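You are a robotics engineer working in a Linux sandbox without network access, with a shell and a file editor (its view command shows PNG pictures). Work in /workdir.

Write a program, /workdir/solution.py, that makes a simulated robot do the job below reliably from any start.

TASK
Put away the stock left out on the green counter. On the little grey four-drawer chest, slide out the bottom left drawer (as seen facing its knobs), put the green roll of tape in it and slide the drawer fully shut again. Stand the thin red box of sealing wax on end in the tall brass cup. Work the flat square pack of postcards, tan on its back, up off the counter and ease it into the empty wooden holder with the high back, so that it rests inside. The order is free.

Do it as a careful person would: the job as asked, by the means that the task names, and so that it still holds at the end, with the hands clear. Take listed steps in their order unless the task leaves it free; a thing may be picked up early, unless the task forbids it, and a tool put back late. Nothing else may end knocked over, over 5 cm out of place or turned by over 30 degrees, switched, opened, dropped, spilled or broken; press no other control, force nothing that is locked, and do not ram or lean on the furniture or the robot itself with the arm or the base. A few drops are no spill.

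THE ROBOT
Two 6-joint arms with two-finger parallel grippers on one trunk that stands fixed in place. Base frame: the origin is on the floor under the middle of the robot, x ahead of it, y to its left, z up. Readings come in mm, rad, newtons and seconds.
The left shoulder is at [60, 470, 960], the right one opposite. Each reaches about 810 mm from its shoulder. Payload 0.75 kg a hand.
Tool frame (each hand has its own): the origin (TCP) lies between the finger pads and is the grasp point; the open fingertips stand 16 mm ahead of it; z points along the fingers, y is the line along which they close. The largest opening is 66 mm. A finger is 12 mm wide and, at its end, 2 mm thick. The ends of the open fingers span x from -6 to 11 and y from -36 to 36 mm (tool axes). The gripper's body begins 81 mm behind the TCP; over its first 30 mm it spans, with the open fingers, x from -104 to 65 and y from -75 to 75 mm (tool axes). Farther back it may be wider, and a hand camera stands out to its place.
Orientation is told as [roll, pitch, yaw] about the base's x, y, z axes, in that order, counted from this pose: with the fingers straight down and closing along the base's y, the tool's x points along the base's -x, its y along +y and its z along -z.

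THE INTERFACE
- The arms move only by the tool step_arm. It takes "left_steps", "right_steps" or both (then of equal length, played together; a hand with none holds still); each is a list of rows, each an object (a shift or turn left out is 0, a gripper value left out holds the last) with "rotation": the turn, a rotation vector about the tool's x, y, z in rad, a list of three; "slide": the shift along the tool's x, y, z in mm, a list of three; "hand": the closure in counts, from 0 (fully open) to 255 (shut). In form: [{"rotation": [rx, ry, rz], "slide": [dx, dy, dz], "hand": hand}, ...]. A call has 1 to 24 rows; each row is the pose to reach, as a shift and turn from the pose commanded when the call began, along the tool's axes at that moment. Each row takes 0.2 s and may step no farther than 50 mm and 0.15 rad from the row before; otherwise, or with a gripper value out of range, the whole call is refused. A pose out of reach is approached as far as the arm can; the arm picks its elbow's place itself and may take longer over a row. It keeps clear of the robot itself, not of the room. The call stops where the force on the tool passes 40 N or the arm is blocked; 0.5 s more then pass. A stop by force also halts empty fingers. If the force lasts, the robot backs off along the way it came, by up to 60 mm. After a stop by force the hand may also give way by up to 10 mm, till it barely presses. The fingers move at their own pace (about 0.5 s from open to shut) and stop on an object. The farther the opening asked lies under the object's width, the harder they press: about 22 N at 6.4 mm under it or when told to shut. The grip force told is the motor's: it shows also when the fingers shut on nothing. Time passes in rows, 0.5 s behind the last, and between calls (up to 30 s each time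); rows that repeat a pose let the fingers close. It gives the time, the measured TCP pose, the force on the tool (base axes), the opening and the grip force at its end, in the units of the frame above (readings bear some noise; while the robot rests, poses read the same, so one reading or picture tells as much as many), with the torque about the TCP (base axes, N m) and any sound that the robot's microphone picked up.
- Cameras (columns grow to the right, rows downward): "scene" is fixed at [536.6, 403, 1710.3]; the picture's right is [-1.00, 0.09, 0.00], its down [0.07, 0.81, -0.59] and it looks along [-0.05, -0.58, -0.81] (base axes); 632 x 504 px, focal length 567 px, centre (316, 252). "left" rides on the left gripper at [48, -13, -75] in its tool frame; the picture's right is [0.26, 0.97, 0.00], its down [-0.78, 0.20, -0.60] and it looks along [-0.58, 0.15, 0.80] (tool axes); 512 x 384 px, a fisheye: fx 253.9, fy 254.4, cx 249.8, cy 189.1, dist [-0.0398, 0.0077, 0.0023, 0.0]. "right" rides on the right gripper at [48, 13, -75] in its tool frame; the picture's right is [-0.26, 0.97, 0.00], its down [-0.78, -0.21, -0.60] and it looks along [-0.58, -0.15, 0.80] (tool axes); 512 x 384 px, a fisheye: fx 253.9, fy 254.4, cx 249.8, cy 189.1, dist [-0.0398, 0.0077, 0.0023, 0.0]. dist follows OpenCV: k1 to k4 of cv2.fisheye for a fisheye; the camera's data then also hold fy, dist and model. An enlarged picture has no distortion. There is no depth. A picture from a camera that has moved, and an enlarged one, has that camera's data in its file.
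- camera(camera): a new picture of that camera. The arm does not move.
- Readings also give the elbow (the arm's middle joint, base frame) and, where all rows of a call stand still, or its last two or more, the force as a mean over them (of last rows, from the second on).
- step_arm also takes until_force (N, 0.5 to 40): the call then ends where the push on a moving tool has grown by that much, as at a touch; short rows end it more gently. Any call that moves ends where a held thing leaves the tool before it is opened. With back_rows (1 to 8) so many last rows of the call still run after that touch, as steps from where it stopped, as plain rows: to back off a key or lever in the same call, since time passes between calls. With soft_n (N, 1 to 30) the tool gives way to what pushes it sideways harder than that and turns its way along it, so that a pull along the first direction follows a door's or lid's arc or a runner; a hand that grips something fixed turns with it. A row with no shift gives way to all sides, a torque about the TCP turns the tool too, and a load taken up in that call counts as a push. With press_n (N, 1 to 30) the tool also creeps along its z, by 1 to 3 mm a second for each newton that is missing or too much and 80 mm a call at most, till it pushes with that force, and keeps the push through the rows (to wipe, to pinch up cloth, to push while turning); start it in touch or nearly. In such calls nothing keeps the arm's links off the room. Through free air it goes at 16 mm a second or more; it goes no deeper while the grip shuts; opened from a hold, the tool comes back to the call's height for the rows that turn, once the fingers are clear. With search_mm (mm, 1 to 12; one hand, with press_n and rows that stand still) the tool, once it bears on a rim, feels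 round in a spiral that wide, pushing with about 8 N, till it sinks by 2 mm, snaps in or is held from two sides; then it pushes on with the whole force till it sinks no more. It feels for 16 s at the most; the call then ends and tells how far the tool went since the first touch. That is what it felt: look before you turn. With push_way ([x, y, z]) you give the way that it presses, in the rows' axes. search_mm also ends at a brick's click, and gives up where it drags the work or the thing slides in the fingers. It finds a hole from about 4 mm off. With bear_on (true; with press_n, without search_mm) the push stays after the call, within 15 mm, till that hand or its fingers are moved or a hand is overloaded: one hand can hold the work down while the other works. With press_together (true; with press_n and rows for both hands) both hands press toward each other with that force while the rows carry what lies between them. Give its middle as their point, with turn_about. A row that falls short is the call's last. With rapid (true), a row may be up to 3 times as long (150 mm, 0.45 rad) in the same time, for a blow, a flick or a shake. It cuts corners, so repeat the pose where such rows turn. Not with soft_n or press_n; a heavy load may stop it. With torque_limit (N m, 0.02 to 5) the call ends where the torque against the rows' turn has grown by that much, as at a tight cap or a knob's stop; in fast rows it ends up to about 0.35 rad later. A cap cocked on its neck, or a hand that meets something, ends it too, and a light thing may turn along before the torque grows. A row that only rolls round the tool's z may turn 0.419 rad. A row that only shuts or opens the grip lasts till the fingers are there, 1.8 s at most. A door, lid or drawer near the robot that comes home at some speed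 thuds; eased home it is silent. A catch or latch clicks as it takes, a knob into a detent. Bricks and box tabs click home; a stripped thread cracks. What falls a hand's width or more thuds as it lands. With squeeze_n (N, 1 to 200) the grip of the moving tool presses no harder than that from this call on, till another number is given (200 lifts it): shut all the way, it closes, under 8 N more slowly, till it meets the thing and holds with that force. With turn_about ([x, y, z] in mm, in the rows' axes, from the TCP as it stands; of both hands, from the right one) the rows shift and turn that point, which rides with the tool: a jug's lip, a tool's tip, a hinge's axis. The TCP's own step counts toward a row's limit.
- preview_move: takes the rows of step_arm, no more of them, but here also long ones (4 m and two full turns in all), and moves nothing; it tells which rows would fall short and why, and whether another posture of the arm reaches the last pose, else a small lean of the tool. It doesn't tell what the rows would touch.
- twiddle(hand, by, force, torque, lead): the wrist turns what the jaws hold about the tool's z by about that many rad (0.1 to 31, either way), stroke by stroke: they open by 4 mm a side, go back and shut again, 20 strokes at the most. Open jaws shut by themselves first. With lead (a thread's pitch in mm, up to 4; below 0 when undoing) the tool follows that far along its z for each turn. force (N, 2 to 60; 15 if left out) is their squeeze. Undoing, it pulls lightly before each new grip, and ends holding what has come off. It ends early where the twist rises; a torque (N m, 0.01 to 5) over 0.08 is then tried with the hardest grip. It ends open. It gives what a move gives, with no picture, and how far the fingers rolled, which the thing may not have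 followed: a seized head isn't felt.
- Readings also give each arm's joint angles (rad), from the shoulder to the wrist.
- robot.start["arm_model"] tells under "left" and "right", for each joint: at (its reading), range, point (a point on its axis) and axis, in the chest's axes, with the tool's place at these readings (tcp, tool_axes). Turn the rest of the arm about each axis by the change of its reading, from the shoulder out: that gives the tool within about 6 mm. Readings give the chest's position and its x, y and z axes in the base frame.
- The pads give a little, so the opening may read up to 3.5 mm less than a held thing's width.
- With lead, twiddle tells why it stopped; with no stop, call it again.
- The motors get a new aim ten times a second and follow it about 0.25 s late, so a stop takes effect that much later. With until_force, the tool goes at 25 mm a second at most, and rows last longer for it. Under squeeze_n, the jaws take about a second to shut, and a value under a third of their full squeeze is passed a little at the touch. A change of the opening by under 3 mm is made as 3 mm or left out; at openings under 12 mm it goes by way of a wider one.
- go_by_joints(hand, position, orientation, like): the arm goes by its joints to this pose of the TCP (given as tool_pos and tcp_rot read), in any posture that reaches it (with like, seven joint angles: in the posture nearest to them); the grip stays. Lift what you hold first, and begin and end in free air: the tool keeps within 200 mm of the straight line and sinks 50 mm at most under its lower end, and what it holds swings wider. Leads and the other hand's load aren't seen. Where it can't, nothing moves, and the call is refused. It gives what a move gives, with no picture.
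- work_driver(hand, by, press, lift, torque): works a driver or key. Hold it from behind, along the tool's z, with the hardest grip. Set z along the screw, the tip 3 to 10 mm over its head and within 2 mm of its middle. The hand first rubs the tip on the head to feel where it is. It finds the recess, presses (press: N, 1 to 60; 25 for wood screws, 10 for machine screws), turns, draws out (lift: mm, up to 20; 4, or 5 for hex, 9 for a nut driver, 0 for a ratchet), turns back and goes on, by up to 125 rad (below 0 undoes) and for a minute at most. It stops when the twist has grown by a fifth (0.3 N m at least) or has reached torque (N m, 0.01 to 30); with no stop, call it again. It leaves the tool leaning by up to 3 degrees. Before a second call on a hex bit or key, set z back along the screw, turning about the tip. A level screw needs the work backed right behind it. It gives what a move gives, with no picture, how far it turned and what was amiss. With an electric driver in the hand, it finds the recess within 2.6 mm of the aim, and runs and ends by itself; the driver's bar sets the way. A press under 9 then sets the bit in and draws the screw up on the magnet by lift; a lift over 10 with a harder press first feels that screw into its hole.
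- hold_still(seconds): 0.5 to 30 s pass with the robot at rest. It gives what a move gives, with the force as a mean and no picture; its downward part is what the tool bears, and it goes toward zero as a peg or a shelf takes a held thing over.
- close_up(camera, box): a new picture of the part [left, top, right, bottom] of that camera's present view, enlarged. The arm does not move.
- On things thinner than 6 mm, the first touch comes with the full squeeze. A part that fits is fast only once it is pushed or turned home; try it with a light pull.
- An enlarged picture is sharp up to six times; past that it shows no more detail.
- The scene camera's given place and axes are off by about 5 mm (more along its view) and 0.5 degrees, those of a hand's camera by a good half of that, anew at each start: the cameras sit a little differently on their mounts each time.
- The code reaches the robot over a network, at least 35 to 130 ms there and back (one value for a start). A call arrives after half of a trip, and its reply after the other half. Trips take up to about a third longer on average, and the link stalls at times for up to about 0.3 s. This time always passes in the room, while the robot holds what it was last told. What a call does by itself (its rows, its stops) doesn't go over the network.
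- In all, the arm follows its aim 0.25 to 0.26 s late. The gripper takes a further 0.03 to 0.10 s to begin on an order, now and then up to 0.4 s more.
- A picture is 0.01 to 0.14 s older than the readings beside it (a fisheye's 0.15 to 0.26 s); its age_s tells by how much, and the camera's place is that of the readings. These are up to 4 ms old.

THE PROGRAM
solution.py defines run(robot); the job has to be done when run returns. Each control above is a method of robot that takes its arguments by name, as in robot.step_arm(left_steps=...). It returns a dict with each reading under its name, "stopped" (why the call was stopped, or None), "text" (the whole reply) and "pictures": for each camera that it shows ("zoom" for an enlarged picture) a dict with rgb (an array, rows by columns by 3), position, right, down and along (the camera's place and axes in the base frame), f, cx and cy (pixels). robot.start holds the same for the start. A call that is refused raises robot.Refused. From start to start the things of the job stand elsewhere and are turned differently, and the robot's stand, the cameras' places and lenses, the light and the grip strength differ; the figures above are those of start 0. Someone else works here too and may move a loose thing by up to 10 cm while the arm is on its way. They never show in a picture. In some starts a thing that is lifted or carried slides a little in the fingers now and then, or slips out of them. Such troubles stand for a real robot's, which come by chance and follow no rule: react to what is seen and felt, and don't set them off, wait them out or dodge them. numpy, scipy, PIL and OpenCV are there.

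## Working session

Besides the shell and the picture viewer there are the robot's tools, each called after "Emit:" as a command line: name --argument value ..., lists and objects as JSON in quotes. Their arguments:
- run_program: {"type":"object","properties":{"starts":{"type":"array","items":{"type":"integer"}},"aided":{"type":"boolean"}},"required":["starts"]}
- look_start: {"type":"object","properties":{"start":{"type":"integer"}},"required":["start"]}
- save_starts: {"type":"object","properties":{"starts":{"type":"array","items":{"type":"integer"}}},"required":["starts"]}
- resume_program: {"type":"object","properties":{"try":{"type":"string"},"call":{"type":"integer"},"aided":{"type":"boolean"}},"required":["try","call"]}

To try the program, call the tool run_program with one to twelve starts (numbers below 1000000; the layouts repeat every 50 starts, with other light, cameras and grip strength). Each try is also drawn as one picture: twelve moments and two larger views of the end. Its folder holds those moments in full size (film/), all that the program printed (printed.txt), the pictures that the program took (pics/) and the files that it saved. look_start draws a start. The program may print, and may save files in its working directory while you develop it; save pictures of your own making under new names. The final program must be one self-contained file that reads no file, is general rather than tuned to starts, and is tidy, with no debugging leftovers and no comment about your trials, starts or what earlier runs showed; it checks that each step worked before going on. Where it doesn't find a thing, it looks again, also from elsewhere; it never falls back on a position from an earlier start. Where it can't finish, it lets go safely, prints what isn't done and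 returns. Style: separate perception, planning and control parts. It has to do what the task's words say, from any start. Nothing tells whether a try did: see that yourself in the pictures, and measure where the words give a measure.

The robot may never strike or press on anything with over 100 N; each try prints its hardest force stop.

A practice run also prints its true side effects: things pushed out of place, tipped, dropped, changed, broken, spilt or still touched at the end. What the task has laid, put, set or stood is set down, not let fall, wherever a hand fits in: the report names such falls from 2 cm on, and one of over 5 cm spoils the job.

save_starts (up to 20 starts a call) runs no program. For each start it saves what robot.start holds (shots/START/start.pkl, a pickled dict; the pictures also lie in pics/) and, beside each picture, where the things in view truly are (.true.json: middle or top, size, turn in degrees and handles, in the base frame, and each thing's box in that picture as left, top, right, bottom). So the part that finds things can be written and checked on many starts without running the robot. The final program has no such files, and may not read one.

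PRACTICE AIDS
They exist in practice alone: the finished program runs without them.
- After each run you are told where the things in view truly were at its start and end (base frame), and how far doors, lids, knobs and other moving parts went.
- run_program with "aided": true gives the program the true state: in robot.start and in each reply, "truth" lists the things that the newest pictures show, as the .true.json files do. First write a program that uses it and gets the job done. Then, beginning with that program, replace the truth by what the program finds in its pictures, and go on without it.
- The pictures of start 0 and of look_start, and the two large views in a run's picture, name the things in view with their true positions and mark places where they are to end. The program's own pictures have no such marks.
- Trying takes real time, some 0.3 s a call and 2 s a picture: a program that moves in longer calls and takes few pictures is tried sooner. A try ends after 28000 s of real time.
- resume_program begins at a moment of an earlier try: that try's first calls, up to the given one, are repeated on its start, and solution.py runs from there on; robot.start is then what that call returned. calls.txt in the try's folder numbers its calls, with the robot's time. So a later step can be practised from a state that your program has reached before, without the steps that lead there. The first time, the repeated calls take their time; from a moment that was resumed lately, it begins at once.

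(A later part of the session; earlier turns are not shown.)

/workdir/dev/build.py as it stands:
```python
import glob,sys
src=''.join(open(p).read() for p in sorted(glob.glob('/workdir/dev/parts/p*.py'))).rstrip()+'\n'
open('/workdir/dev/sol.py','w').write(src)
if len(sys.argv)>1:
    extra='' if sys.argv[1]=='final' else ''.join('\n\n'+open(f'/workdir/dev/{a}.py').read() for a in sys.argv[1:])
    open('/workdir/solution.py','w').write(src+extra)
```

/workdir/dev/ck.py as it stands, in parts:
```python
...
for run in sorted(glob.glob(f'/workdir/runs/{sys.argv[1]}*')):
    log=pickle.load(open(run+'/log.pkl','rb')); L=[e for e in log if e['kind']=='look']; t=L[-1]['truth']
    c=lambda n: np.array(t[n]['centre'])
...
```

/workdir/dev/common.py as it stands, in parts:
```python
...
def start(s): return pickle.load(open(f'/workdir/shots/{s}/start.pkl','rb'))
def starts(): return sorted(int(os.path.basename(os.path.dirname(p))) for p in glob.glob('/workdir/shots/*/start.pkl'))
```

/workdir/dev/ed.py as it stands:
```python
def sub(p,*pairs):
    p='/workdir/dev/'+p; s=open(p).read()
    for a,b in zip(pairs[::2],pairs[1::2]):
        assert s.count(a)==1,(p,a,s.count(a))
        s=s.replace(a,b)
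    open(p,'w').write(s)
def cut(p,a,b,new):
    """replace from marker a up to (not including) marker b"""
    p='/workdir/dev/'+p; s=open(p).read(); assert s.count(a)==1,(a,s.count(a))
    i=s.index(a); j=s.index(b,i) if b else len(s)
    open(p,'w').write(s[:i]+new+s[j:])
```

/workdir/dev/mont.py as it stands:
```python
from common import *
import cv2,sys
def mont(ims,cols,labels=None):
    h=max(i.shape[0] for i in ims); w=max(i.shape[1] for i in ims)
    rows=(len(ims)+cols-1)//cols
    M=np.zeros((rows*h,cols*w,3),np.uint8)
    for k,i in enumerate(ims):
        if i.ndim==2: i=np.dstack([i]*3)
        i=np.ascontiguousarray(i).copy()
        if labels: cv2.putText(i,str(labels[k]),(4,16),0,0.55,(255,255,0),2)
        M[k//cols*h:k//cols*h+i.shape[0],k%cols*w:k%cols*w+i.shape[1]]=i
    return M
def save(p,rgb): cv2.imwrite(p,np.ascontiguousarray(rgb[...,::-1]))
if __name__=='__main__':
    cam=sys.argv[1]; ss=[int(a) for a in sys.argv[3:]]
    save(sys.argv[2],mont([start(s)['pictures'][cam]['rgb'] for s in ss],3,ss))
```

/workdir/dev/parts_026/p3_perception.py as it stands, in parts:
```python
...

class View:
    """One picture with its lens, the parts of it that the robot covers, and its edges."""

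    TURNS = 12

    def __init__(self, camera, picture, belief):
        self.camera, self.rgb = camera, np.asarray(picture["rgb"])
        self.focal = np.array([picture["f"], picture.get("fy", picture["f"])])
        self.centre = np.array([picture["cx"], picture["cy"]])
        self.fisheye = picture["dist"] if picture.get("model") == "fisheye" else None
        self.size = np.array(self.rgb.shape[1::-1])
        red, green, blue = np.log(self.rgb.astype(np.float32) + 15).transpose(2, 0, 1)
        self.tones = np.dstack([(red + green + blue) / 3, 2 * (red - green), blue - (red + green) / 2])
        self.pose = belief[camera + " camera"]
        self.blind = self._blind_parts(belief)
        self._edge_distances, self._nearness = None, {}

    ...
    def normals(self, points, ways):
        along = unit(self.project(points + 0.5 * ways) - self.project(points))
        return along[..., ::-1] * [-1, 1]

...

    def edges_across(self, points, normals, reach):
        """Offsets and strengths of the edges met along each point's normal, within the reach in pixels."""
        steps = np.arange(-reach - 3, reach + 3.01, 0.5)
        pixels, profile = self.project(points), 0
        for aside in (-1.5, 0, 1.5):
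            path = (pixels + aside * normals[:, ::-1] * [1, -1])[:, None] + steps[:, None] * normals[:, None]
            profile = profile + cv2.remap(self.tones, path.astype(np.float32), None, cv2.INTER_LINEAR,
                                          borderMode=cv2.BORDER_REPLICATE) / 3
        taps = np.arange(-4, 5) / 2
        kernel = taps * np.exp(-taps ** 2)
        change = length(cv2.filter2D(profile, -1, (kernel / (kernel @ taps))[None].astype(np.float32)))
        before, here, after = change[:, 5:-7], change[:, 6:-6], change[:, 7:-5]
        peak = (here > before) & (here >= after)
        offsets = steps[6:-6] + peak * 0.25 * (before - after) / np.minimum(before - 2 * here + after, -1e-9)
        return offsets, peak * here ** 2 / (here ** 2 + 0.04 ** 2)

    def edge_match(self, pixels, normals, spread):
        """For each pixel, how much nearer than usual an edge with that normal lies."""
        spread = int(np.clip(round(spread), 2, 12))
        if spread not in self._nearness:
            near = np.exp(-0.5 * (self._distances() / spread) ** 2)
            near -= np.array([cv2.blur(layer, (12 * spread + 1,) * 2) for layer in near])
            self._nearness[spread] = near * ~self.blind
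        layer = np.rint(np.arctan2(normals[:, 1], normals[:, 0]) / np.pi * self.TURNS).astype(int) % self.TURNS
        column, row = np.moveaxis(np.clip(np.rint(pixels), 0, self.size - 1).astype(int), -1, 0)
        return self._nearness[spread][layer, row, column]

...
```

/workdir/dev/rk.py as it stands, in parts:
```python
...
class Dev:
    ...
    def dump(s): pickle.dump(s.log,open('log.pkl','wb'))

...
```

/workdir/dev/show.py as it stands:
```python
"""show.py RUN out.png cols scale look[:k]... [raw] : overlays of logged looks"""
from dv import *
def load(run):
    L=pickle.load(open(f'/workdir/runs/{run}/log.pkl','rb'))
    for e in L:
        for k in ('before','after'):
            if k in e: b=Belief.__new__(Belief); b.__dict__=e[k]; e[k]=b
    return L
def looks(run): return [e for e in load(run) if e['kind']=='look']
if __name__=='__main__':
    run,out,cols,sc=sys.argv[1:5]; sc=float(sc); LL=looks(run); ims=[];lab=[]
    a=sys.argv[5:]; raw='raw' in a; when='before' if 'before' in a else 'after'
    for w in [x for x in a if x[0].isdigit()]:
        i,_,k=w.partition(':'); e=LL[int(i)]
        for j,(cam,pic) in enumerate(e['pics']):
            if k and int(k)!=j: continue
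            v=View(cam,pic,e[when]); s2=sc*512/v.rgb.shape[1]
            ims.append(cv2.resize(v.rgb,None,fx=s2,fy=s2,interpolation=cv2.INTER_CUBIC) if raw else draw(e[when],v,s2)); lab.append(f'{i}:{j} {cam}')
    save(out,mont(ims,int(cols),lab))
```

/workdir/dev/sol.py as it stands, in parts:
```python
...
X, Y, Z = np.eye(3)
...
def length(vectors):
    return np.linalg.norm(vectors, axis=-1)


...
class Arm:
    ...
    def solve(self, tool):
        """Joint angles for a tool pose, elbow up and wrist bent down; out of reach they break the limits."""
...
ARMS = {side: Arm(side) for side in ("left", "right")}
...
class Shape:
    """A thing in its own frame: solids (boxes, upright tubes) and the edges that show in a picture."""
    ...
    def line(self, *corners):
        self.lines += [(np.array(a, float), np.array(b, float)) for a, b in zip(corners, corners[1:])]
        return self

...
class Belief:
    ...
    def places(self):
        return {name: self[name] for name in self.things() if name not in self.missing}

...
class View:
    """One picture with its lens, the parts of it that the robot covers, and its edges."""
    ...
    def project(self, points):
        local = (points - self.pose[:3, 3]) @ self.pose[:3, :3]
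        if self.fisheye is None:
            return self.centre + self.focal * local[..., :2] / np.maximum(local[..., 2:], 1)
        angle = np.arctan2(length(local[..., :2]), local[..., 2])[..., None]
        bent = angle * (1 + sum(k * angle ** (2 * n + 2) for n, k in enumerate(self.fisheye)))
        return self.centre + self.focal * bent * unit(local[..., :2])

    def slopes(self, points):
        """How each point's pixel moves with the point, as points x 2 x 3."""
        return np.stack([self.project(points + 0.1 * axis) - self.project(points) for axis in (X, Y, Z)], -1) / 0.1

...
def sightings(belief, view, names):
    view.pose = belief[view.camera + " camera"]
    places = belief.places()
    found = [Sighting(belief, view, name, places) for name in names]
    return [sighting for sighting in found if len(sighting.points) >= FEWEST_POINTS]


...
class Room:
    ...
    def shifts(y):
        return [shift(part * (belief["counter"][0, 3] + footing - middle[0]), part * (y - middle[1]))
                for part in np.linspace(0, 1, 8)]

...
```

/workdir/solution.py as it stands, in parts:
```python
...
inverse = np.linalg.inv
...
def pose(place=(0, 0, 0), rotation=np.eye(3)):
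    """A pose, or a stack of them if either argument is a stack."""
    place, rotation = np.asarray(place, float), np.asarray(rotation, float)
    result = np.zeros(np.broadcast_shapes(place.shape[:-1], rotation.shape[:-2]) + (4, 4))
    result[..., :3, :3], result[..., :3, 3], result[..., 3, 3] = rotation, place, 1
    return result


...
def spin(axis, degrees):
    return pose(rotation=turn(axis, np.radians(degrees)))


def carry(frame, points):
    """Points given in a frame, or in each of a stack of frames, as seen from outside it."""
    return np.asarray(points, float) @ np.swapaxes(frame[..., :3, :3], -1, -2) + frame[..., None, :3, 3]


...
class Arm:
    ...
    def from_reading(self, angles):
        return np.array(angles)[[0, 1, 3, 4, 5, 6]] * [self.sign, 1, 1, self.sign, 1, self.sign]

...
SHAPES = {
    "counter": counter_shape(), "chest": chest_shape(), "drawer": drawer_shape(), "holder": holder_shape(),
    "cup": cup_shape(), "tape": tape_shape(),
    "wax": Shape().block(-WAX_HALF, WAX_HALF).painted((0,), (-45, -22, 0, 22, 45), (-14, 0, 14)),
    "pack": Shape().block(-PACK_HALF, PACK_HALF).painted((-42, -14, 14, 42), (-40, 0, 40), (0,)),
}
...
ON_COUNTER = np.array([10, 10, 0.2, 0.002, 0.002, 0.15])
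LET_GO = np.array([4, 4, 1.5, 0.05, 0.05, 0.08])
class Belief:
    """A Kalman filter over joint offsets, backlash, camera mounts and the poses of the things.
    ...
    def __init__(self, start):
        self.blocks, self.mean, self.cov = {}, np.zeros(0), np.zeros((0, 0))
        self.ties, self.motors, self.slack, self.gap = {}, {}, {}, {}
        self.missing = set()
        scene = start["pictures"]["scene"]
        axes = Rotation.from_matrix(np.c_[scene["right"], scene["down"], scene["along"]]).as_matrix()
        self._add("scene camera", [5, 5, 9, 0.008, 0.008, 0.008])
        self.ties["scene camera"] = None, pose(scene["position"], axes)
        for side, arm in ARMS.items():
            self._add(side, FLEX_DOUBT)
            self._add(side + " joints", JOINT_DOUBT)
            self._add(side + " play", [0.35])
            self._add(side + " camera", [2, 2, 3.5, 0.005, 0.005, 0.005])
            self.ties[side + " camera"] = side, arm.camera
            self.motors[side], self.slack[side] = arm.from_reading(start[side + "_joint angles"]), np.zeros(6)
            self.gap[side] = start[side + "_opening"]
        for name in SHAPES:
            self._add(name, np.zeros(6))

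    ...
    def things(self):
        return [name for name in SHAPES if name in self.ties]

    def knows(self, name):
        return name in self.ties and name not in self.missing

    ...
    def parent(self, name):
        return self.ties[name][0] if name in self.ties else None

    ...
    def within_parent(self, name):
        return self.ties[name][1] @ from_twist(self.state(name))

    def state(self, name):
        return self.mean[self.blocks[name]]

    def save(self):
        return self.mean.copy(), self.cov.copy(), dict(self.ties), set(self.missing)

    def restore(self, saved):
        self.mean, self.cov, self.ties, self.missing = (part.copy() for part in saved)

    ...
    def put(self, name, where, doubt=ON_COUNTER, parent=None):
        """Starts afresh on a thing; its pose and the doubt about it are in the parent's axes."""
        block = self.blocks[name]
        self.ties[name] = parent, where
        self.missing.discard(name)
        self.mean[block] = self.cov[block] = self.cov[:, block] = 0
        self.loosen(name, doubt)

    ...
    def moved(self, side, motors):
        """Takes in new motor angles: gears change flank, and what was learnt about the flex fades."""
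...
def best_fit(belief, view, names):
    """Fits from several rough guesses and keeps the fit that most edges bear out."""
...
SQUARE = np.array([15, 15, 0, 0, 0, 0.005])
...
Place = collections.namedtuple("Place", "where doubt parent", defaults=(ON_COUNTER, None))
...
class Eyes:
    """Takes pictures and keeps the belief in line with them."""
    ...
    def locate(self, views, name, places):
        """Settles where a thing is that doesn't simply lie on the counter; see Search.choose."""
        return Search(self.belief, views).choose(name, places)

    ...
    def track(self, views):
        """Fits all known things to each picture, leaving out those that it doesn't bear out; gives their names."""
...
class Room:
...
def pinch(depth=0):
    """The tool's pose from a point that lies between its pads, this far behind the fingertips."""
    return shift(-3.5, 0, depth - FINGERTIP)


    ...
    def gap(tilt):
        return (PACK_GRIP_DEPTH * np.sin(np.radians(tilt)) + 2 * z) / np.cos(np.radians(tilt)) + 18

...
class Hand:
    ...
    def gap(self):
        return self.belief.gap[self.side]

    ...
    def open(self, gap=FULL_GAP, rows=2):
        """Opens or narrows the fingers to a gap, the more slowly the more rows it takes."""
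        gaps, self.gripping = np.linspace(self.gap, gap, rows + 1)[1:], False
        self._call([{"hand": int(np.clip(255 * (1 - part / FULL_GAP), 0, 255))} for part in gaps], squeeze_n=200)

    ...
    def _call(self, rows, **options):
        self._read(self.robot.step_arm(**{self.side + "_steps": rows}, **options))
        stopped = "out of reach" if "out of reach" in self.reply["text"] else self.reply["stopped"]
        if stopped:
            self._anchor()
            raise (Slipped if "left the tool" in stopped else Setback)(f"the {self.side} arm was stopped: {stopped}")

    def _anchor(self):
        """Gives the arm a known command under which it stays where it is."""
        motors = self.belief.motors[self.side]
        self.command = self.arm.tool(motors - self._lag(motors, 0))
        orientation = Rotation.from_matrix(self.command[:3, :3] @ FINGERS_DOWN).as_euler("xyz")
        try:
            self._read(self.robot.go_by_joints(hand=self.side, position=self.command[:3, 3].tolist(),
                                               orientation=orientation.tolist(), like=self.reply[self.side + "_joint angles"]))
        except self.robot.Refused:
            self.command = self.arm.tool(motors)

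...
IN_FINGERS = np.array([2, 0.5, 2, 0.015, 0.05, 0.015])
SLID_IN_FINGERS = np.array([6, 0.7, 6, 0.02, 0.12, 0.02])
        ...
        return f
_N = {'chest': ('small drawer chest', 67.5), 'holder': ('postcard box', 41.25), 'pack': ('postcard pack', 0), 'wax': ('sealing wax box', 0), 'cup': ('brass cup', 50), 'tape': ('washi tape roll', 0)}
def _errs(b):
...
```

```bash
cd /workdir/dev; cat > /tmp/b.py <<'E'
from show import *
import glob
def prof(v,img,pts,nrm,steps):
    px=v.project(pts); P=0
    for a in (-1.5,0,1.5):
        path=(px+a*nrm[:,::-1]*[1,-1])[:,None]+steps[:,None]*nrm[:,None]
        P=P+cv2.remap(img,path.astype(np.float32),None,cv2.INTER_LINEAR,borderMode=cv2.BORDER_REPLICATE)/3
    return P
steps=np.arange(-7,7.01,.25); taps=np.arange(-8,9)/4; K=(taps*np.exp(-taps**2)); K=(K/(K@taps))[None].astype(np.float32)
res={}
for run in sorted(glob.glob('/workdir/runs/026*'))+sorted(glob.glob('/workdir/runs/025*')):
    acc={}
    for e in looks(run.split('/')[-1])[::2]:
        b=e['after']
        for cam,pic in e['pics']:
            v=View(cam,pic,b); f=v.rgb.astype(np.float32); kind='hand' if cam in ARMS else 'zoom' if pic['f']>700 else 'scene'
            for part in sightings(b,v,[n for n in b.places() if n!='counter']):
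                if len(part.points)<30: continue
                L=prof(v,np.log(f+15).mean(2),part.points,part.normals,steps); c=L[:,40:45].mean(1)-L[:,12:17].mean(1)
                row=np.einsum("pi,pij->pj",part.normals,part.flow)
                for name,img in (('log',np.log(f+15)),('sqrt',np.sqrt(f)),('raw',f),('g1.6',f**1.6),('g2.2',f**2.2)):
                    g=length(cv2.filter2D(prof(v,img,part.points,part.normals,steps),-1,K))[:,16:-16]; i=g.argmax(1); ok=(i>0)&(i<g.shape[1]-1)&(abs(c)>.25)
                    if ok.sum()<20: continue
                    o=steps[16:-16][i][ok]; A=row[ok]; Pj=A@np.linalg.solve(A.T@A+np.diag([.05]*3+[100]*3),A.T)
                    o2=o-Pj@o; c2=c[ok]-Pj@c[ok]
                    a=acc.setdefault((kind,name),np.zeros(4)); a+=[o2@c2,c2@c2,np.minimum(o2**2,2).sum(),ok.sum()]
    print(run[-12:],*[f"| {k}: "+' '.join(f"{acc[k,n][0]/acc[k,n][1]:+.2f}/{np.sqrt(acc[k,n][2]/acc[k,n][3]):.2f}" for n in ('log','sqrt','raw','g1.6','g2.2')) for k in ('hand','zoom','scene')],flush=True)
E
time ./py /tmp/b.py
```

```text
026_start302 | hand: -0.61/0.57 -0.47/0.55 -0.23/0.53 -0.01/0.51 +0.15/0.50 | zoom: -0.61/0.56 -0.55/0.55 -0.44/0.55 -0.34/0.56 -0.29/0.55 | scene: -1.05/0.67 -0.99/0.66 -0.77/0.63 -0.57/0.58 -0.48/0.56
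026_start309 | hand: -0.68/0.59 -0.54/0.58 -0.27/0.56 -0.04/0.54 +0.13/0.54 | zoom: -0.09/0.49 -0.05/0.49 +0.03/0.51 +0.10/0.52 +0.14/0.54 | scene: -0.53/0.63 -0.50/0.63 -0.38/0.62 -0.30/0.61 -0.28/0.62
026_start314 | hand: -0.63/0.58 -0.49/0.57 -0.24/0.54 -0.04/0.52 +0.12/0.51 | zoom: -0.43/0.54 -0.36/0.55 -0.23/0.55 -0.12/0.55 -0.05/0.56 | scene: -0.51/0.71 -0.47/0.70 -0.38/0.68 -0.32/0.67 -0.24/0.68
026_start318 | hand: -0.76/0.62 -0.61/0.59 -0.32/0.57 -0.09/0.55 +0.09/0.55 | zoom: -0.32/0.56 -0.29/0.56 -0.25/0.58 -0.19/0.58 -0.14/0.59 | scene: -0.31/0.63 -0.29/0.63 -0.22/0.60 -0.15/0.61 -0.11/0.63
026_start323 | hand: -0.63/0.56 -0.50/0.55 -0.24/0.53 -0.05/0.53 +0.10/0.52 | zoom: -0.54/0.57 -0.49/0.57 -0.40/0.58 -0.31/0.58 -0.25/0.59 | scene: -0.61/0.64 -0.56/0.63 -0.35/0.61 -0.26/0.56 -0.22/0.54
026_start331 | hand: -0.57/0.60 -0.44/0.58 -0.21/0.56 -0.03/0.54 +0.10/0.54 | zoom: -0.25/0.57 -0.20/0.56 -0.07/0.57 +0.04/0.56 +0.12/0.56 | scene: -0.43/0.67 -0.34/0.66 -0.21/0.65 -0.13/0.66 -0.07/0.67
026_start338 | hand: -0.46/0.57 -0.33/0.57 -0.14/0.55 +0.06/0.55 +0.17/0.54 | zoom: -0.19/0.48 -0.16/0.48 -0.05/0.50 +0.01/0.52 +0.05/0.52 | scene: -0.52/0.54 -0.45/0.51 -0.30/0.49 -0.22/0.50 -0.19/0.50
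026_start344 | hand: -0.70/0.60 -0.59/0.58 -0.33/0.55 -0.11/0.53 +0.05/0.52 | zoom: -0.68/0.52 -0.59/0.52 -0.40/0.50 -0.26/0.48 -0.16/0.47 | scene: -0.56/0.68 -0.52/0.67 -0.38/0.66 -0.27/0.64 -0.19/0.64
025_start300 | hand: -0.58/0.59 -0.45/0.57 -0.21/0.55 +0.02/0.54 +0.18/0.54 | zoom: -0.27/0.52 -0.21/0.52 -0.13/0.53 -0.03/0.55 +0.05/0.57 | scene: -0.52/0.67 -0.50/0.67 -0.43/0.66 -0.33/0.66 -0.17/0.67
025_start305 | hand: -0.47/0.59 -0.34/0.57 -0.13/0.56 +0.04/0.55 +0.14/0.55 | zoom: -0.28/0.56 -0.20/0.54 -0.06/0.52 +0.06/0.52 +0.16/0.52 | scene: -0.44/0.68 -0.37/0.66 -0.23/0.63 -0.10/0.63 -0.03/0.59
025_start317 | hand: -0.49/0.54 -0.38/0.53 -0.18/0.52 -0.00/0.51 +0.11/0.51 | zoom: -0.12/0.48 -0.12/0.48 -0.11/0.48 -0.06/0.49 +0.00/0.51 | scene: -0.50/0.53 -0.51/0.54 -0.57/0.55 -0.63/0.58 -0.73/0.60
025_start320 | hand: -0.48/0.59 -0.39/0.59 -0.18/0.56 -0.02/0.56 +0.09/0.55 | zoom: -0.40/0.41 -0.32/0.40 -0.20/0.39 -0.08/0.39 +0.01/0.39 | scene: -0.51/0.48 -0.42/0.47 -0.33/0.46 -0.24/0.47 -0.13/0.48
025_start329 | hand: -0.75/0.60 -0.59/0.58 -0.31/0.55 -0.07/0.52 +0.10/0.52 | zoom: -0.33/0.59 -0.32/0.60 -0.28/0.60 -0.23/0.61 -0.17/0.60 | scene: -0.37/0.40 -0.36/0.40 -0.39/0.42 -0.39/0.45 -0.53/0.51
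025_start341 | hand: -0.57/0.60 -0.44/0.59 -0.22/0.58 -0.04/0.56 +0.06/0.57 | zoom: -0.57/0.55 -0.50/0.55 -0.39/0.55 -0.27/0.54 -0.20/0.54 | scene: -0.66/0.55 -0.59/0.55 -0.44/0.52 -0.33/0.51 -0.25/0.50
real	1m23.093s
user	1m20.806s
sys	0m1.855s
```

```bash
cd /workdir/dev; cat > rp.py <<'E'
"""rp.py TAG MODULE RUNS... : replays the logged looks of aided runs with the perception of MODULE (a built sol file); errors to /tmp/rp/TAG"""
import sys,importlib,pickle,glob,os,copy
import numpy as np
tag,mod=sys.argv[1:3]; sys.path.insert(0,'/tmp/mods'); S=importlib.import_module(mod); globals().update({k:v for k,v in vars(S).items() if not k.startswith('__')})
N={'chest':('small drawer chest',67.5),'holder':('postcard box',41.25),'pack':('postcard pack',0),'wax':('sealing wax box',0),'cup':('brass cup',50),'tape':('washi tape roll',0)}
def mk(d): b=Belief.__new__(Belief); b.__dict__=copy.deepcopy(d); return b
def same(a,b): return a is not None and b is not None and a[0]==b[0] and np.array_equal(a[1],b[1])
def sync(B,old,new,fresh=None):
    ch=False
    for n in SHAPES:
        if n not in new.ties: continue
        k=new.blocks[n]
        if not same(old.ties.get(n),new.ties[n]):
            par,w=new.ties[n]
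            if fresh is not None: w=new.within_parent(n)
            if par is None and n!='counter' and B.knows('cup') and new.knows('cup') and n!='cup': w=pose((B['cup']-new['cup'])[:3,3]*[1,1,0])@w
            B.put(n,w,np.zeros(6) if fresh is None else (LET_GO if par else ON_COUNTER),par); ch=True
            if fresh is None: B.cov[k,k]=new.cov[k,k]
        elif fresh is None: B.cov[k,k]+=new.cov[k,k]-old.cov[k,k]
    B.missing=set(new.missing); return ch
class Fake:
    def __init__(s,st): s.start=st
def replay(run):
    log=pickle.load(open(run+'/log.pkl','rb')); L=[e for e in log if e['kind']=='look']
    first=[e for e in L if len(e['pics'])==3][1 if L[1]['fn']=='take_in' and len(L[1]['pics'])==3 else 0]
    pics=dict(first['pics']); b0=mk(first['before'])
    st={'pictures':pics}
    for s,a in ARMS.items(): st[s+'_opening']=b0.gap[s]; st[s+'_joint angles']=[0]*7
    B=Belief(st); B.motors=copy.deepcopy(b0.motors)
    eyes=Eyes(Fake(st),B)
    for s in ARMS: best_fit(B,View(s,pics[s],B),[s])
    last=mk(first['after'])
    for n,w in last.places().items(): B.put(n,w,SQUARE if n=='counter' else ON_COUNTER)
    eyes.track([View(c,pics[c],B) for c in ('scene',*ARMS)])
    out=[]; held={}
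    for e in log:
        if e['kind']=='call':
            if 'left_joint angles' in e['r'] and e['call'] in('step_arm','go_by_joints'):
                for s,a in ARMS.items(): B.moved(s,a.from_reading(e['r'][s+'_joint angles']))
            continue
        if e['i']<=first['i']: continue
        be,af=mk(e['before']),mk(e['after'])
        sync(B,last,be); B.motors,B.slack,B.gap=copy.deepcopy((be.motors,be.slack,be.gap)); ev=None
        if e['fn']=='locate':
            name,places=e['args'][0][:2]; side=B.parent(name)
            if side in ARMS:
                h=held.get(name,B.within_parent(name)); sw=inverse(pinch(8))@spin(1,[0,-15,15,-30,30,-50,50,-70,70])@pinch(8)@h
                places=[Place(h,IN_FINGERS,side),*(Place(w,SLID_IN_FINGERS,side) for w in sw)]
            else: places=[Place(*p) for p in places]
            ev=eyes.locate(views,name,places)
        else:
            held={n:B.within_parent(n) for n in B.things() if B.parent(n) in ARMS}
            views=[View(c,p,B) for c,p in e['pics']]; sv=B.save(); eyes.track(views)
            if any(not same(be.ties.get(n),af.ties[n]) for n in SHAPES if n in af.ties) or be.missing!=af.missing:
                B.restore(sv); sync(B,be,af,fresh=True); eyes.track(views)
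        last=af
        def errs(b): return {k:carry(b[k],[[0,0,z]])[0]-e['truth'][n]['centre'] for k,(n,z) in N.items() if b.knows(k) and n in e['truth']}
        out.append(dict(i=e['i'],fn=e['fn'],ev=ev,err=errs(B),old=errs(af),par={n:B.parent(n) for n in B.things()},gap=dict(B.gap),name=e['args'][0][0] if e['fn']=='locate' else None,
                        flex={s:B.state(s).copy() for s in ARMS},cam={s:B.state(s+' camera').copy() for s in ARMS}))
    return out
os.makedirs('/tmp/rp/'+tag,exist_ok=True)
for run in [r for p in sys.argv[3:] for r in sorted(glob.glob(f'/workdir/runs/{p}*'))]:
    f=f'/tmp/rp/{tag}/{run.split("/")[-1]}.pkl'
    if os.path.exists(f): continue
    open(f,'w').close()
    try: pickle.dump(replay(run),open(f,'wb'))
    except Exception as x: import traceback; traceback.print_exc(); print(run)
E
cat > rq.py <<'E'
"""rq.py TAG... : statistics of replays"""
import sys,glob,pickle,numpy as np,os
np.set_printoptions(precision=1,suppress=True,linewidth=170)
H={'tape':'chest','wax':'cup','pack':'holder'}
tags=[t for t in sys.argv[1:] if t!='-v']
ok=lambda t:{os.path.basename(f) for f in glob.glob(f'/tmp/rp/{t.rstrip("*")}/*.pkl') if os.path.getsize(f)}
runs=sorted(set.intersection(*map(ok,tags))); print(len(runs),'runs')
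for t in tags:
    key='old' if t.endswith('*') else 'err'; R={}; EV={}; worst=[]
    for r in runs:
        for e in pickle.load(open(f'/tmp/rp/{t.rstrip("*")}/{r}','rb')):
            n=e['name']
            if n in H and n in e[key] and H[n] in e[key]:
                d=e[key][n]-e[key][H[n]]; k=n+('2' if n=='tape' and e['gap'][e['par'][n]]<25 else '')
                R.setdefault(k,[]).append(d); EV.setdefault(k,[]).append(e['ev']); worst.append((np.linalg.norm(d),r[:-4],e['i'],k))
    print(f'{t:8s}',' | '.join(f"{k} n{len(v)} {np.percentile(np.linalg.norm(v,axis=1),[50,90,99])} m{np.median(v,0)} ev{np.mean(EV[k]):.2f}" for k,v in sorted(R.items())))
    if '-v' in sys.argv: print('   ',[(round(float(a),1),*b) for a,*b in sorted(worst)[::-1][:14]])
E
mkdir -p /tmp/mods; python3 build.py final; cp ../solution.py /tmp/mods/m0.py; time ./py rp.py m0 m0 026_start318; python3 rq.py m0 'm0*' -v
```

```text
1 runs
m0       pack n5 [1.5 2.2 2.4] m[-0.3  0.4 -0.4] ev0.59 | tape n2 [2.4 2.5 2.5] m[-1.3  1.7 -0.5] ev0.42 | tape2 n4 [8.7 9.2 9.2] m[-8.1  0.6  2. ] ev0.26 | wax n7 [1.4 1.9 2.2] m[-0.3  0.4 -0.7] ev0.56
    [(9.2, '026_start318', 57, 'tape2'), (9.1, '026_start318', 59, 'tape2'), (8.2, '026_start318', 55, 'tape2'), (2.7, '026_start318', 53, 'tape2'), (2.5, '026_start318', 48, 'tape'), (2.4, '026_start318', 46, 'tape'), (2.4, '026_start318', 77, 'pack'), (2.2, '026_start318', 19, 'wax'), (1.9, '026_start318', 88, 'pack'), (1.6, '026_start318', 10, 'wax'), (1.6, '026_start318', 27, 'wax'), (1.5, '026_start318', 90, 'pack'), (1.4, '026_start318', 12, 'wax'), (1.2, '026_start318', 25, 'wax')]
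m0*      pack n5 [1.7 2.5 2.7] m[-0.4  0.5 -0. ] ev0.59 | tape n2 [2.5 2.5 2.5] m[-1.7  1.3 -0.3] ev0.42 | tape2 n4 [8.4 8.9 8.9] m[-7.7  0.9  3.1] ev0.26 | wax n7 [1.4 2.3 2.3] m[-0.2  0.2 -0.2] ev0.56
    [(8.9, '026_start318', 59, 'tape2'), (8.9, '026_start318', 57, 'tape2'), (7.8, '026_start318', 55, 'tape2'), (4.9, '026_start318', 53, 'tape2'), (2.7, '026_start318', 92, 'pack'), (2.5, '026_start318', 46, 'tape'), (2.5, '026_start318', 48, 'tape'), (2.3, '026_start318', 27, 'wax'), (2.3, '026_start318', 19, 'wax'), (2.1, '026_start318', 77, 'pack'), (1.7, '026_start318', 88, 'pack'), (1.7, '026_start318', 12, 'wax'), (1.6, '026_start318', 90, 'pack'), (1.4, '026_start318', 10, 'wax')]
real	0m48.410s
user	0m47.858s
sys	0m0.593s
```

```bash
cd /workdir/dev
(nohup ./py rp.py m0 m0 026 025 023 022 > /tmp/rp_m0.txt 2>&1 &)
cat > /tmp/e.py <<'E'
from ed import *
cut('parts/p3_perception.py','    def edges_across(self','    def edge_match(','''    def edges_across(self, points, normals, reach):
        """Offsets and strengths of the edges met along each point's normal, within the reach in pixels.

        Blur spreads light evenly, so an edge lies where the light changes most; its strength goes by the tones.
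        """
        steps = np.arange(-reach - 3, reach + 3.01, 0.5)
        pixels, profile = self.project(points), 0
        for aside in (-1.5, 0, 1.5):
            path = (pixels + aside * normals[:, ::-1] * [1, -1])[:, None] + steps[:, None] * normals[:, None]
            profile = profile + cv2.remap(self.light, path.astype(np.float32), None, cv2.INTER_LINEAR,
                                          borderMode=cv2.BORDER_REPLICATE) / 3
        taps = np.arange(-4, 5) / 2
        kernel = taps * np.exp(-taps ** 2)
        change, contrast = (length(cv2.filter2D(layers, -1, (kernel / (kernel @ taps))[None].astype(np.float32)))
                            for layers in (profile, tones_of(profile ** (1 / GAMMA))))
        before, here, after, contrast = change[:, 5:-7], change[:, 6:-6], change[:, 7:-5], contrast[:, 6:-6]
        peak = (here > before) & (here >= after)
        offsets = steps[6:-6] + peak * 0.25 * (before - after) / np.minimum(before - 2 * here + after, -1e-9)
        return offsets, peak * contrast ** 2 / (contrast ** 2 + 0.04 ** 2)

''')
sub('parts/p3_perception.py','''        red, green, blue = np.log(self.rgb.astype(np.float32) + 15).transpose(2, 0, 1)
        self.tones = np.dstack([(red + green + blue) / 3, 2 * (red - green), blue - (red + green) / 2])
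''','''        self.tones, self.light = tones_of(self.rgb), self.rgb.astype(np.float32) ** GAMMA
''','''class View:
''','''GAMMA = 1.8


def tones_of(rgb):
    """Brightness, redness and blueness, on a scale that the strength of the lighting only shifts."""
    red, green, blue = np.log(rgb.astype(np.float32) + 15).transpose(2, 0, 1)
    return np.dstack([(red + green + blue) / 3, 2 * (red - green), blue - (red + green) / 2])


class View:
''')
E
./py /tmp/e.py; python3 build.py final; sed -n 294,306p parts/p2*.py; ls /workdir/shots | wc -l; cat common.py build.py
```

```text
def finger_shape(gap):
    """The straight edges of both fingers that their own camera sees against the room."""
    shape = Shape()
    corners = np.array([(-23.37, 6.2, -48), (-1.02, 0.14, 14.97), (8.64, 0.61, 16.1), (15.35, 14.58, -17)])
    for sign in (1, -1):
        shape.line(*(corners + [0, gap / 2, 0]) * [1, sign, 1])
    return shape


def stand_shape():
    """In the base frame: the robot's table, its mast and the feet of its arms."""
59
import json,pickle,os,glob,numpy as np
def truth(s):
    T={}
    for c in ('scene','left','right'):
        for t in json.load(open(f'/workdir/shots/{s}/pics/000_{c}.true.json'))['things']:
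            k=t['name']+('_top' if 'top' in t else '')
            if c!='scene' and k not in T: t=dict(t,onlyhand=True)
            T.setdefault(k,t)
    return T
def start(s): return pickle.load(open(f'/workdir/shots/{s}/start.pkl','rb'))
def starts(): return sorted(int(os.path.basename(os.path.dirname(p))) for p in glob.glob('/workdir/shots/*/start.pkl'))
import glob,sys
src=''.join(open(p).read() for p in sorted(glob.glob('/workdir/dev/parts/p*.py'))).rstrip()+'\n'
open('/workdir/dev/sol.py','w').write(src)
if len(sys.argv)>1:
    extra='' if sys.argv[1]=='final' else ''.join('\n\n'+open(f'/workdir/dev/{a}.py').read() for a in sys.argv[1:])
    open('/workdir/solution.py','w').write(src+extra)
```

```bash
cd /workdir/dev; cat > ff.py <<'E'
"""refits the finger edge corners on the saved starts"""
from dv import *
import sol
C=np.array([(-23.37, 6.2, -48), (-1.02, 0.14, 14.97), (8.64, 0.61, 16.1), (15.35, 14.58, -17)]); C0=C.copy()
def fs(gap):
    sh=Shape()
    for s in (1,-1): sh.line(*(C+[0,gap/2,0])*[1,s,1])
    return sh
sol.finger_shape=fs
ST=[start(s) for s in starts()]
for it in range(3):
    A=np.eye(12)/0.7**2; g=-(C-C0).ravel()/0.7**2; M=[]; R=[]
    for st in ST:
        b=Belief(st)
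        for side in ARMS:
            v=View(side,st['pictures'][side],b); k=b.blocks[side+' camera']; P0=np.linalg.inv(b.cov[k,k])
            best_fit(b,v,[side]); part=sightings(b,v,[side])[0]; off,stg=v.edges_across(part.points,part.normals,2)
            m=stg*np.exp(-.5*off**2); j=m.argmax(1); r=off[np.arange(len(j)),j]; w=(m.max(1)>.3)/.4**2/4
            Jm=np.einsum("pi,pij->pj",part.normals,part.flow)@part.link[:,k]
            loc=carry(inverse(b[side]),part.points); sg=np.sign(loc[:,1]); loc[:,1]=abs(loc[:,1])-b.gap[side]/2
            Jp=np.einsum('pi,pij->pj',part.normals,v.slopes(part.points))@b[side][:3,:3]; Jp[:,1]*=sg
            Jc=np.zeros((len(loc),4,3))
            for i,p in enumerate(loc):
                ts=[np.clip((p-a)@(c-a)/((c-a)@(c-a)),0,1) for a,c in zip(C,C[1:])]; s=np.argmin([length(a+t*(c-a)-p) for t,a,c in zip(ts,C,C[1:])])
                Jc[i,s]=(1-ts[s])*Jp[i]; Jc[i,s+1]=ts[s]*Jp[i]
            Jc=Jc.reshape(-1,12); Hm=np.linalg.inv(Jm.T@(Jm*w[:,None])+P0); X=Jc.T@(Jm*w[:,None]); gm=Jm.T@(w*r)-P0@b.mean[k]
            A+=Jc.T@(Jc*w[:,None])-X@Hm@X.T; g+=Jc.T@(w*r)-X@Hm@gm; M.append(b.mean[k]*[1,1,1,1e3,1e3,1e3]); R+=list(r[w>0])
    print('rms',np.std(R).round(3),'mean L',np.mean(M[::2],0),'R',np.mean(M[1::2],0),'sd',np.std(M,0))
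    C+=np.linalg.solve(A,g).reshape(4,3); print(C.round(2).tolist(),flush=True)
E
time ./py ff.py
```

```text
rms 0.327 mean L [ 0.64  0.6  -1.46 -0.69  1.46 -0.53] R [ 0.27  0.99 -2.34 -0.53 -0.2   0.86] sd [1.56 1.63 3.47 1.19 1.96 2.59]
[[-23.03, 5.51, -48.17], [-1.13, -0.32, 15.39], [8.81, 0.12, 16.39], [15.72, 13.94, -17.19]]
rms 0.291 mean L [ 0.62 -0.01  0.28 -0.06  1.22 -1.01] R [ 0.13  0.28 -0.23  0.11  0.46  0.87] sd [1.54 1.57 3.17 1.16 1.62 2.48]
[[-23.02, 5.47, -48.17], [-1.16, -0.34, 15.43], [8.82, 0.09, 16.4], [15.72, 13.93, -17.19]]
rms 0.293 mean L [ 0.71 -0.04  0.42 -0.04  1.03 -0.71] R [ 0.14  0.26 -0.12  0.13  0.31  1.12] sd [1.52 1.54 3.52 1.17 1.75 2.71]
[[-23.0, 5.45, -48.18], [-1.15, -0.36, 15.41], [8.82, 0.07, 16.39], [15.7, 13.98, -17.17]]
real	0m32.724s
user	0m31.230s
sys	0m1.071s
```

```bash
cd /workdir/dev; cat > /tmp/e.py <<'E'
from ed import *
sub('parts/p2_models.py','[(-23.37, 6.2, -48), (-1.02, 0.14, 14.97), (8.64, 0.61, 16.1), (15.35, 14.58, -17)]','[(-23.0, 5.45, -48.2), (-1.15, -0.35, 15.4), (8.8, 0.1, 16.4), (15.7, 13.95, -17.2)]')
E
./py /tmp/e.py; python3 build.py; cp sol.py /tmp/mods/m1.py; time ./py rp.py m1 m1 026_start318;  python3 rq.py m0 m1 -v; (nohup ./py rp.py m1 m1 026 025 023 022 > /tmp/rp_m1.txt 2>&1 &)
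```

```text
1 runs
m0       pack n5 [1.5 2.2 2.4] m[-0.3  0.4 -0.4] ev0.59 | tape n2 [2.4 2.5 2.5] m[-1.3  1.7 -0.5] ev0.42 | tape2 n4 [8.7 9.2 9.2] m[-8.1  0.6  2. ] ev0.26 | wax n7 [1.4 1.9 2.2] m[-0.3  0.4 -0.7] ev0.56
    [(9.2, '026_start318', 57, 'tape2'), (9.1, '026_start318', 59, 'tape2'), (8.2, '026_start318', 55, 'tape2'), (2.7, '026_start318', 53, 'tape2'), (2.5, '026_start318', 48, 'tape'), (2.4, '026_start318', 46, 'tape'), (2.4, '026_start318', 77, 'pack'), (2.2, '026_start318', 19, 'wax'), (1.9, '026_start318', 88, 'pack'), (1.6, '026_start318', 10, 'wax'), (1.6, '026_start318', 27, 'wax'), (1.5, '026_start318', 90, 'pack'), (1.4, '026_start318', 12, 'wax'), (1.2, '026_start318', 25, 'wax')]
m1       pack n5 [1.2 2.  2.1] m[ 0.1  0.5 -0.7] ev0.59 | tape n2 [2.  2.2 2.3] m[-0.8  1.4 -0.2] ev0.45 | tape2 n4 [7.4 8.2 8.4] m[-6.7  2.9  1.3] ev0.27 | wax n7 [1.  1.6 1.9] m[-0.3  0.  -0.3] ev0.55
    [(8.4, '026_start318', 57, 'tape2'), (7.7, '026_start318', 59, 'tape2'), (7.0, '026_start318', 55, 'tape2'), (3.0, '026_start318', 53, 'tape2'), (2.3, '026_start318', 48, 'tape'), (2.1, '026_start318', 77, 'pack'), (2.0, '026_start318', 19, 'wax'), (1.8, '026_start318', 92, 'pack'), (1.6, '026_start318', 46, 'tape'), (1.4, '026_start318', 10, 'wax'), (1.2, '026_start318', 88, 'pack'), (1.2, '026_start318', 12, 'wax'), (1.0, '026_start318', 25, 'wax'), (1.0, '026_start318', 90, 'pack')]
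real	0m53.533s
user	0m52.625s
sys	0m0.520s
```

```bash
cd /workdir/dev; cat > /tmp/z.py <<'E'
from show import *
import glob
np.set_printoptions(precision=1)
for run in sorted(glob.glob('/workdir/runs/02[356]*')):
    o=[]
    for e in looks(run.split('/')[-1]):
        b=e['after']
        if e['fn']=='locate' and b.parent('tape')=='right' and b.gap['right']<25 and e['args'][0][0]=='tape':
            t=e['truth']; off=carry(b['chest'],[[0,0,67.5]])[0]-t['small drawer chest']['centre']
            tr=carry(inverse(b['right']),[t['washi tape roll']['centre']+off])[0]
            o.append(f"{b.within_parent('tape')[[0,2],3]}>{tr}".replace(' ',',').replace('[,','[').replace(',,',','))
    print(run[-12:].replace('start',''),f"cz{b.state('right camera')[2]:.0f}",*o[:5])
E
./py /tmp/z.py
```

```text
023_300 cz-6 [5.2,24.8]>[3.9,1.9,24.7]
023_304 cz-6 [0.1,23.4]>[-1.9,0.4,24.3] [0.2,22.6]>[2.4,-5.3,28.2] [0.2,22.5]>[1.2,-3.8,27.1] [0.1,22.5]>[0.6,-3.6,27.8]
023_308 cz-0 [5.7,23.9]>[0.6,-0.7,26.8] [0.4,30.4]>[1.2,0.5,28.7] [3.9,26.,]>[3.8,0.5,28.3] [4.2,25.5]>[3.8,1.3,27.7]
023_313 cz-2 [3.,25.7]>[1.3,0.7,25.7] [3.2,23.,]>[1.1,-1.6,23.7] [3.3,22.7]>[3.1,-2.,25.8] [4.,23.8]>[2.9,-0.3,26.,] [3.4,24.3]>[2.4,-0.9,24.9]
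023_320 cz1 [2.,25.]>[-0.8,0.1,25.8] [4.6,24.8]>[0.8,0.7,26.3] [5.2,23.7]>[1.4,2.,28.7] [4.9,24.4]>[1.8,0.6,27.6] [5.1,23.6]>[1.6,2.2,27.2]
023_326 cz1 [2.1,24.8]>[1.6,-0.1,26.6] [-3.,30.6]>[-5.7,0.5,37.9] [-3.9,32.,]>[-3.5,0.,33.9] [-4.3,32.,]>[-3.3,-0.1,34.7]
023_335 cz-8 [3.1,25.4]>[1.3,-0.7,24.,] [4.1,24.4]>[3.2,-3.6,25.3]
023_341 cz-4 [1.5,25.3]>[1.5,-0.9,27.2] [1.7,24.2]>[-0.3,1.,27.,] [2.1,24.,]>[0.2,0.,27.,] [1.6,24.4]>[0.6,1.2,27.1]
025_300 cz-6 [4.6,23.,]>[5.9,-0.3,22.8] [2.6,26.2]>[1.4,0.6,26.2] [3.1,26.,]>[2.6,-1.5,26.9] [3.4,25.3]>[-0.1,-1.5,24.8] [3.6,24.8]>[2.,-2.,24.6]
025_305 cz-5 [4.2,24.3]>[2.2,0.,23.,] [4.7,23.,]>[3.2,1.3,22.8] [5.1,23.,]>[3.5,0.9,22.9] [5.,23.1]>[4.7,0.7,22.5]
025_317 cz-1 [3.7,23.7]>[5.3,-0.2,24.1] [4.9,21.5]>[-1.2,1.1,26.7] [4.8,21.8]>[3.9,-2.3,25.,] [4.9,21.7]>[2.6,-0.4,24.1]
025_320 cz1 [3.7,24.,]>[1.9,1.2,23.9] [6.6,27.4]>[7.,-0.5,28.4] [7.5,26.5]>[5.4,-0.9,28.1] [7.3,27.5]>[4.1,0.5,30.8] [7.,27.8]>[3.8,1.5,31.4]
025_329 cz-2 [4.8,25.6]>[2.5,0.8,25.5] [3.5,24.3]>[4.8,-1.4,25.,] [4.6,22.1]>[0.1,6.4,26.6] [4.,23.3]>[2.3,-1.3,25.2] [4.5,22.7]>[2.5,-0.2,24.4]
025_341 cz-3 [3.5,25.6]>[2.,,0.8,26.,] [4.4,25.1]>[2.9,-0.4,25.9] [4.3,24.7]>[2.2,-0.6,26.9] [4.4,24.5]>[1.9,-0.4,26.9]
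026_302 cz-5 [3.,25.7]>[2.5,0.6,25.9] [4.4,22.7]>[4.9,0.3,23.5] [2.4,25.,]>[1.8,-0.,27.2] [2.7,24.6]>[2.5,0.2,24.6] [2.5,24.7]>[2.,-0.1,24.7]
026_309 cz-1 [2.7,24.,]>[4.4,-0.4,24.3] [3.1,22.3]>[2.7,1.8,22.7] [3.,22.]>[2.2,1.7,21.2] [3.2,22.5]>[1.7,-0.,23.2]
026_314 cz3 [2.5,25.9]>[4.2,1.7,25.2] [0.8,24.8]>[-0.7,1.,30.6]
026_318 cz6 [0.1,25.6]>[4.4,-1.5,23.5] [6.8,21.7]>[8.2,-6.7,25.3] [7.1,20.8]>[11.8,-4.2,26.9] [7.5,20.3]>[9.7,-5.6,26.6]
026_323 cz1 [2.4,25.1]>[1.1,0.8,22.,] [2.2,24.9]>[-5.4,7.6,28.,] [1.8,25.8]>[-4.2,2.2,31.3] [1.4,25.9]>[-3.8,1.3,31.7]
026_331 cz-2 [5.1,26.2]>[4.6,0.1,25.6] [5.,26.6]>[3.6,-0.1,25.9] [5.3,25.,]>[4.3,0.1,23.2] [5.5,23.7]>[5.2,-0.3,22.6]
026_338 cz1 [4.9,25.1]>[5.8,-0.4,22.3] [4.3,25.3]>[4.7,-1.4,22.8] [4.1,25.5]>[3.,-0.1,24.7] [4.5,24.7]>[3.4,-0.9,24.7] [3.9,25.5]>[2.9,-0.3,25.5]
026_344 cz1 [1.5,24.5]>[-0.4,1.2,26.4] [0.6,26.2]>[-0.1,-1.8,27.9] [1.,25.7]>[2.2,-1.2,28.1]
```

```bash
cd /workdir/dev; cat > /tmp/z.py <<'E'
from show import *
import glob,copy
np.set_printoptions(precision=1)
f=lambda a:str(np.round(a).astype(int).tolist()).replace(' ','')
for run in ['023_start304','023_start326','025_start317','025_start329','026_start318','026_start323','026_start314','023_start335']:
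    print(run)
    for e in looks(run):
        b=copy.deepcopy(e['before'])
        if e['fn']=='take_in' and b.parent('tape')=='right' and b.gap['right']<25 and len(e['pics'])==2:
            t=e['truth']
            def tr(): return f(carry(inverse(b['right']),[t['washi tape roll']['centre']+carry(b['chest'],[[0,0,67.5]])[0]-t['small drawer chest']['centre']])[0])+f(b.within_parent('tape')[[0,2],3])
            o=[tr()]; ey=Eyes(None,b)
            for c,p in e['pics']:
                v=View(c,p,b); sv=b.save(); parts=best_fit(b,v,list(b.places())); b.restore(sv); ey.track([v]); o.append(tr()); o.append(' '.join(f'{n[:2]}{len(q.points)}:{q.support:.2f}' for n,q in parts.items()) if c!='scene' else f"ta{parts['tape'].support:.2f}" if 'tape' in parts else '')
            print('  ',e['i'],*o)
E
./py /tmp/z.py
```

```text
023_start304
   56 [-1,1,25][3,26] [-2,0,24][0,23] co49:0.82 dr34:0.76 cu31:0.84 ta49:0.66 [-2,0,24][0,23] 
   58 [-1,-2,28][0,23] [3,-5,28][0,24] co24:0.86 ch64:0.54 dr99:0.76 cu21:0.82 ta51:0.73 wa23:0.64 [3,-5,28][0,24] ta0.34
   60 [2,-5,28][0,23] [1,-3,27][0,23] co21:0.80 ch61:0.45 dr101:0.21 cu19:0.37 ta51:0.75 wa25:0.35 [1,-3,27][0,23] ta0.26
   62 [1,-4,28][0,23] [1,-4,28][0,23] co20:0.80 ch48:0.33 dr101:0.30 cu16:0.32 ta50:0.73 wa26:0.29 [1,-4,28][0,23] ta0.32
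023_start326
   52 [2,0,27][3,26] [2,0,27][2,25] co42:0.55 ch35:0.67 dr26:0.52 cu26:0.88 ta58:0.56 [2,0,27][2,25] ta0.76
   54 [-6,0,38][2,25] [-6,1,38][2,24] ch75:0.66 dr40:0.43 cu24:0.41 ta57:0.38 [-6,1,38][2,24] ta0.23
   56 [-4,1,34][-3,31] [-4,0,34][-3,31] ch73:0.65 dr29:0.32 ho11:0.72 cu34:0.46 ta51:0.69 pa27:0.83 [-4,0,34][-4,33] ta0.80
   58 [-4,1,35][-4,32] [-4,1,35][-4,32] ch61:0.64 dr26:0.36 cu33:0.49 ta50:0.69 pa12:0.73 [-4,0,35][-4,33] ta0.59
025_start317
   52 [5,-1,26][4,26] [5,-1,26][4,23] co60:0.75 ta57:0.70 [5,-1,25][4,24] ta0.64
   54 [3,2,27][4,24] [-1,1,27][4,23] ch70:0.65 dr49:0.53 ho58:0.68 ta59:0.76 [-1,1,27][4,23] 
   56 [1,-3,27][5,21] [4,-2,25][4,22] co14:0.71 ch116:0.66 dr89:0.68 ho20:0.82 cu16:0.89 ta62:0.72 [4,-2,25][4,22] 
   58 [3,0,25][5,22] [2,0,24][4,23] co11:0.68 ch112:0.64 dr131:0.72 ho23:0.86 cu9:0.95 ta61:0.70 [2,0,24][4,23] 
025_start329
   47 [3,1,26][3,26] [3,0,26][5,24] co46:0.50 ch16:0.57 dr25:0.72 cu24:0.72 ta64:0.58 [3,0,26][5,24] 
   60 [5,-2,25][3,26] [5,-2,25][4,24] co60:0.65 cu18:0.63 ta58:0.66 [5,-2,25][4,24] 
   62 [5,3,25][4,24] [0,7,26][4,23] co13:0.70 ch80:0.75 dr39:0.62 ho67:0.76 ta56:0.70 pa13:0.63 [0,7,26][4,23] ta0.28
   64 [1,-3,27][5,22] [1,-2,27][4,23] co20:0.76 ch121:0.61 dr124:0.62 cu12:0.82 ta60:0.57 [1,-2,27][4,23] ta0.37
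   66 [2,0,25][4,23] [3,-1,25][4,23] co17:0.41 ch111:0.56 dr141:0.54 ta57:0.61 [2,-1,25][4,24] ta0.78
026_start318
   52 [5,-1,24][4,26] [4,-1,23][4,26] co36:0.58 dr44:0.60 cu47:0.57 ta65:0.33 wa8:0.44 [4,-1,23][4,25] ta0.62
   54 [3,-3,25][0,26] [8,-6,25][1,28] co22:0.33 ch62:0.51 dr84:0.67 cu33:0.68 ta63:0.42 [8,-6,25][1,28] ta0.33
   56 [11,-5,26][7,22] [13,-4,26][6,22] co17:0.73 ch62:0.58 dr82:0.44 cu22:0.74 ta72:0.83 [13,-4,26][6,22] ta0.33
   58 [10,-6,26][7,21] [10,-6,26][7,21] co16:0.69 ch50:0.42 dr84:0.09 cu15:0.20 ta72:0.84 [10,-6,26][7,22] ta0.42
026_start323
   53 [2,0,24][4,26] [2,0,24][2,25] co42:0.61 cu39:0.66 ta57:0.63 [2,1,23][2,26] ta0.63
   55 [0,5,29][2,25] [-3,6,28][2,25] co8:0.93 ch48:0.52 dr18:0.39 ho13:0.86 cu34:0.48 ta57:0.70 pa42:0.81 [-3,6,28][2,25] ta0.20
   57 [-3,5,28][2,25] [-4,2,32][2,25] ch71:0.68 dr35:0.59 ho46:0.84 cu17:0.34 ta57:0.71 pa14:0.69 [-4,2,31][2,25] ta0.30
   59 [-4,2,33][2,26] [-4,1,32][1,26] ch68:0.29 dr30:0.28 ho28:0.42 cu10:0.03 ta56:0.64 pa11:0.89 [-4,1,32][1,27] ta0.37
026_start314
   48 [4,1,27][4,26] [4,1,27][3,26] co58:0.78 ta59:0.64 [4,1,26][2,27] ta0.60
   50 [-2,2,30][2,26] [-4,2,29][1,26] ch60:0.63 dr41:0.48 ho69:0.64 ta54:0.73 [-4,1,29][1,26] ta0.51
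023_start335
   55 [1,0,24][3,26] [1,-1,24][3,25] co31:0.64 ch9:0.41 dr42:0.64 cu58:0.71 ta56:0.63 wa17:0.70 [1,-1,24][3,25] 
   57 [3,-4,27][3,25] [4,-4,26][3,25] co35:0.63 ch59:0.61 dr98:0.69 ta57:0.67 [4,-3,26][3,26] ta0.35
```

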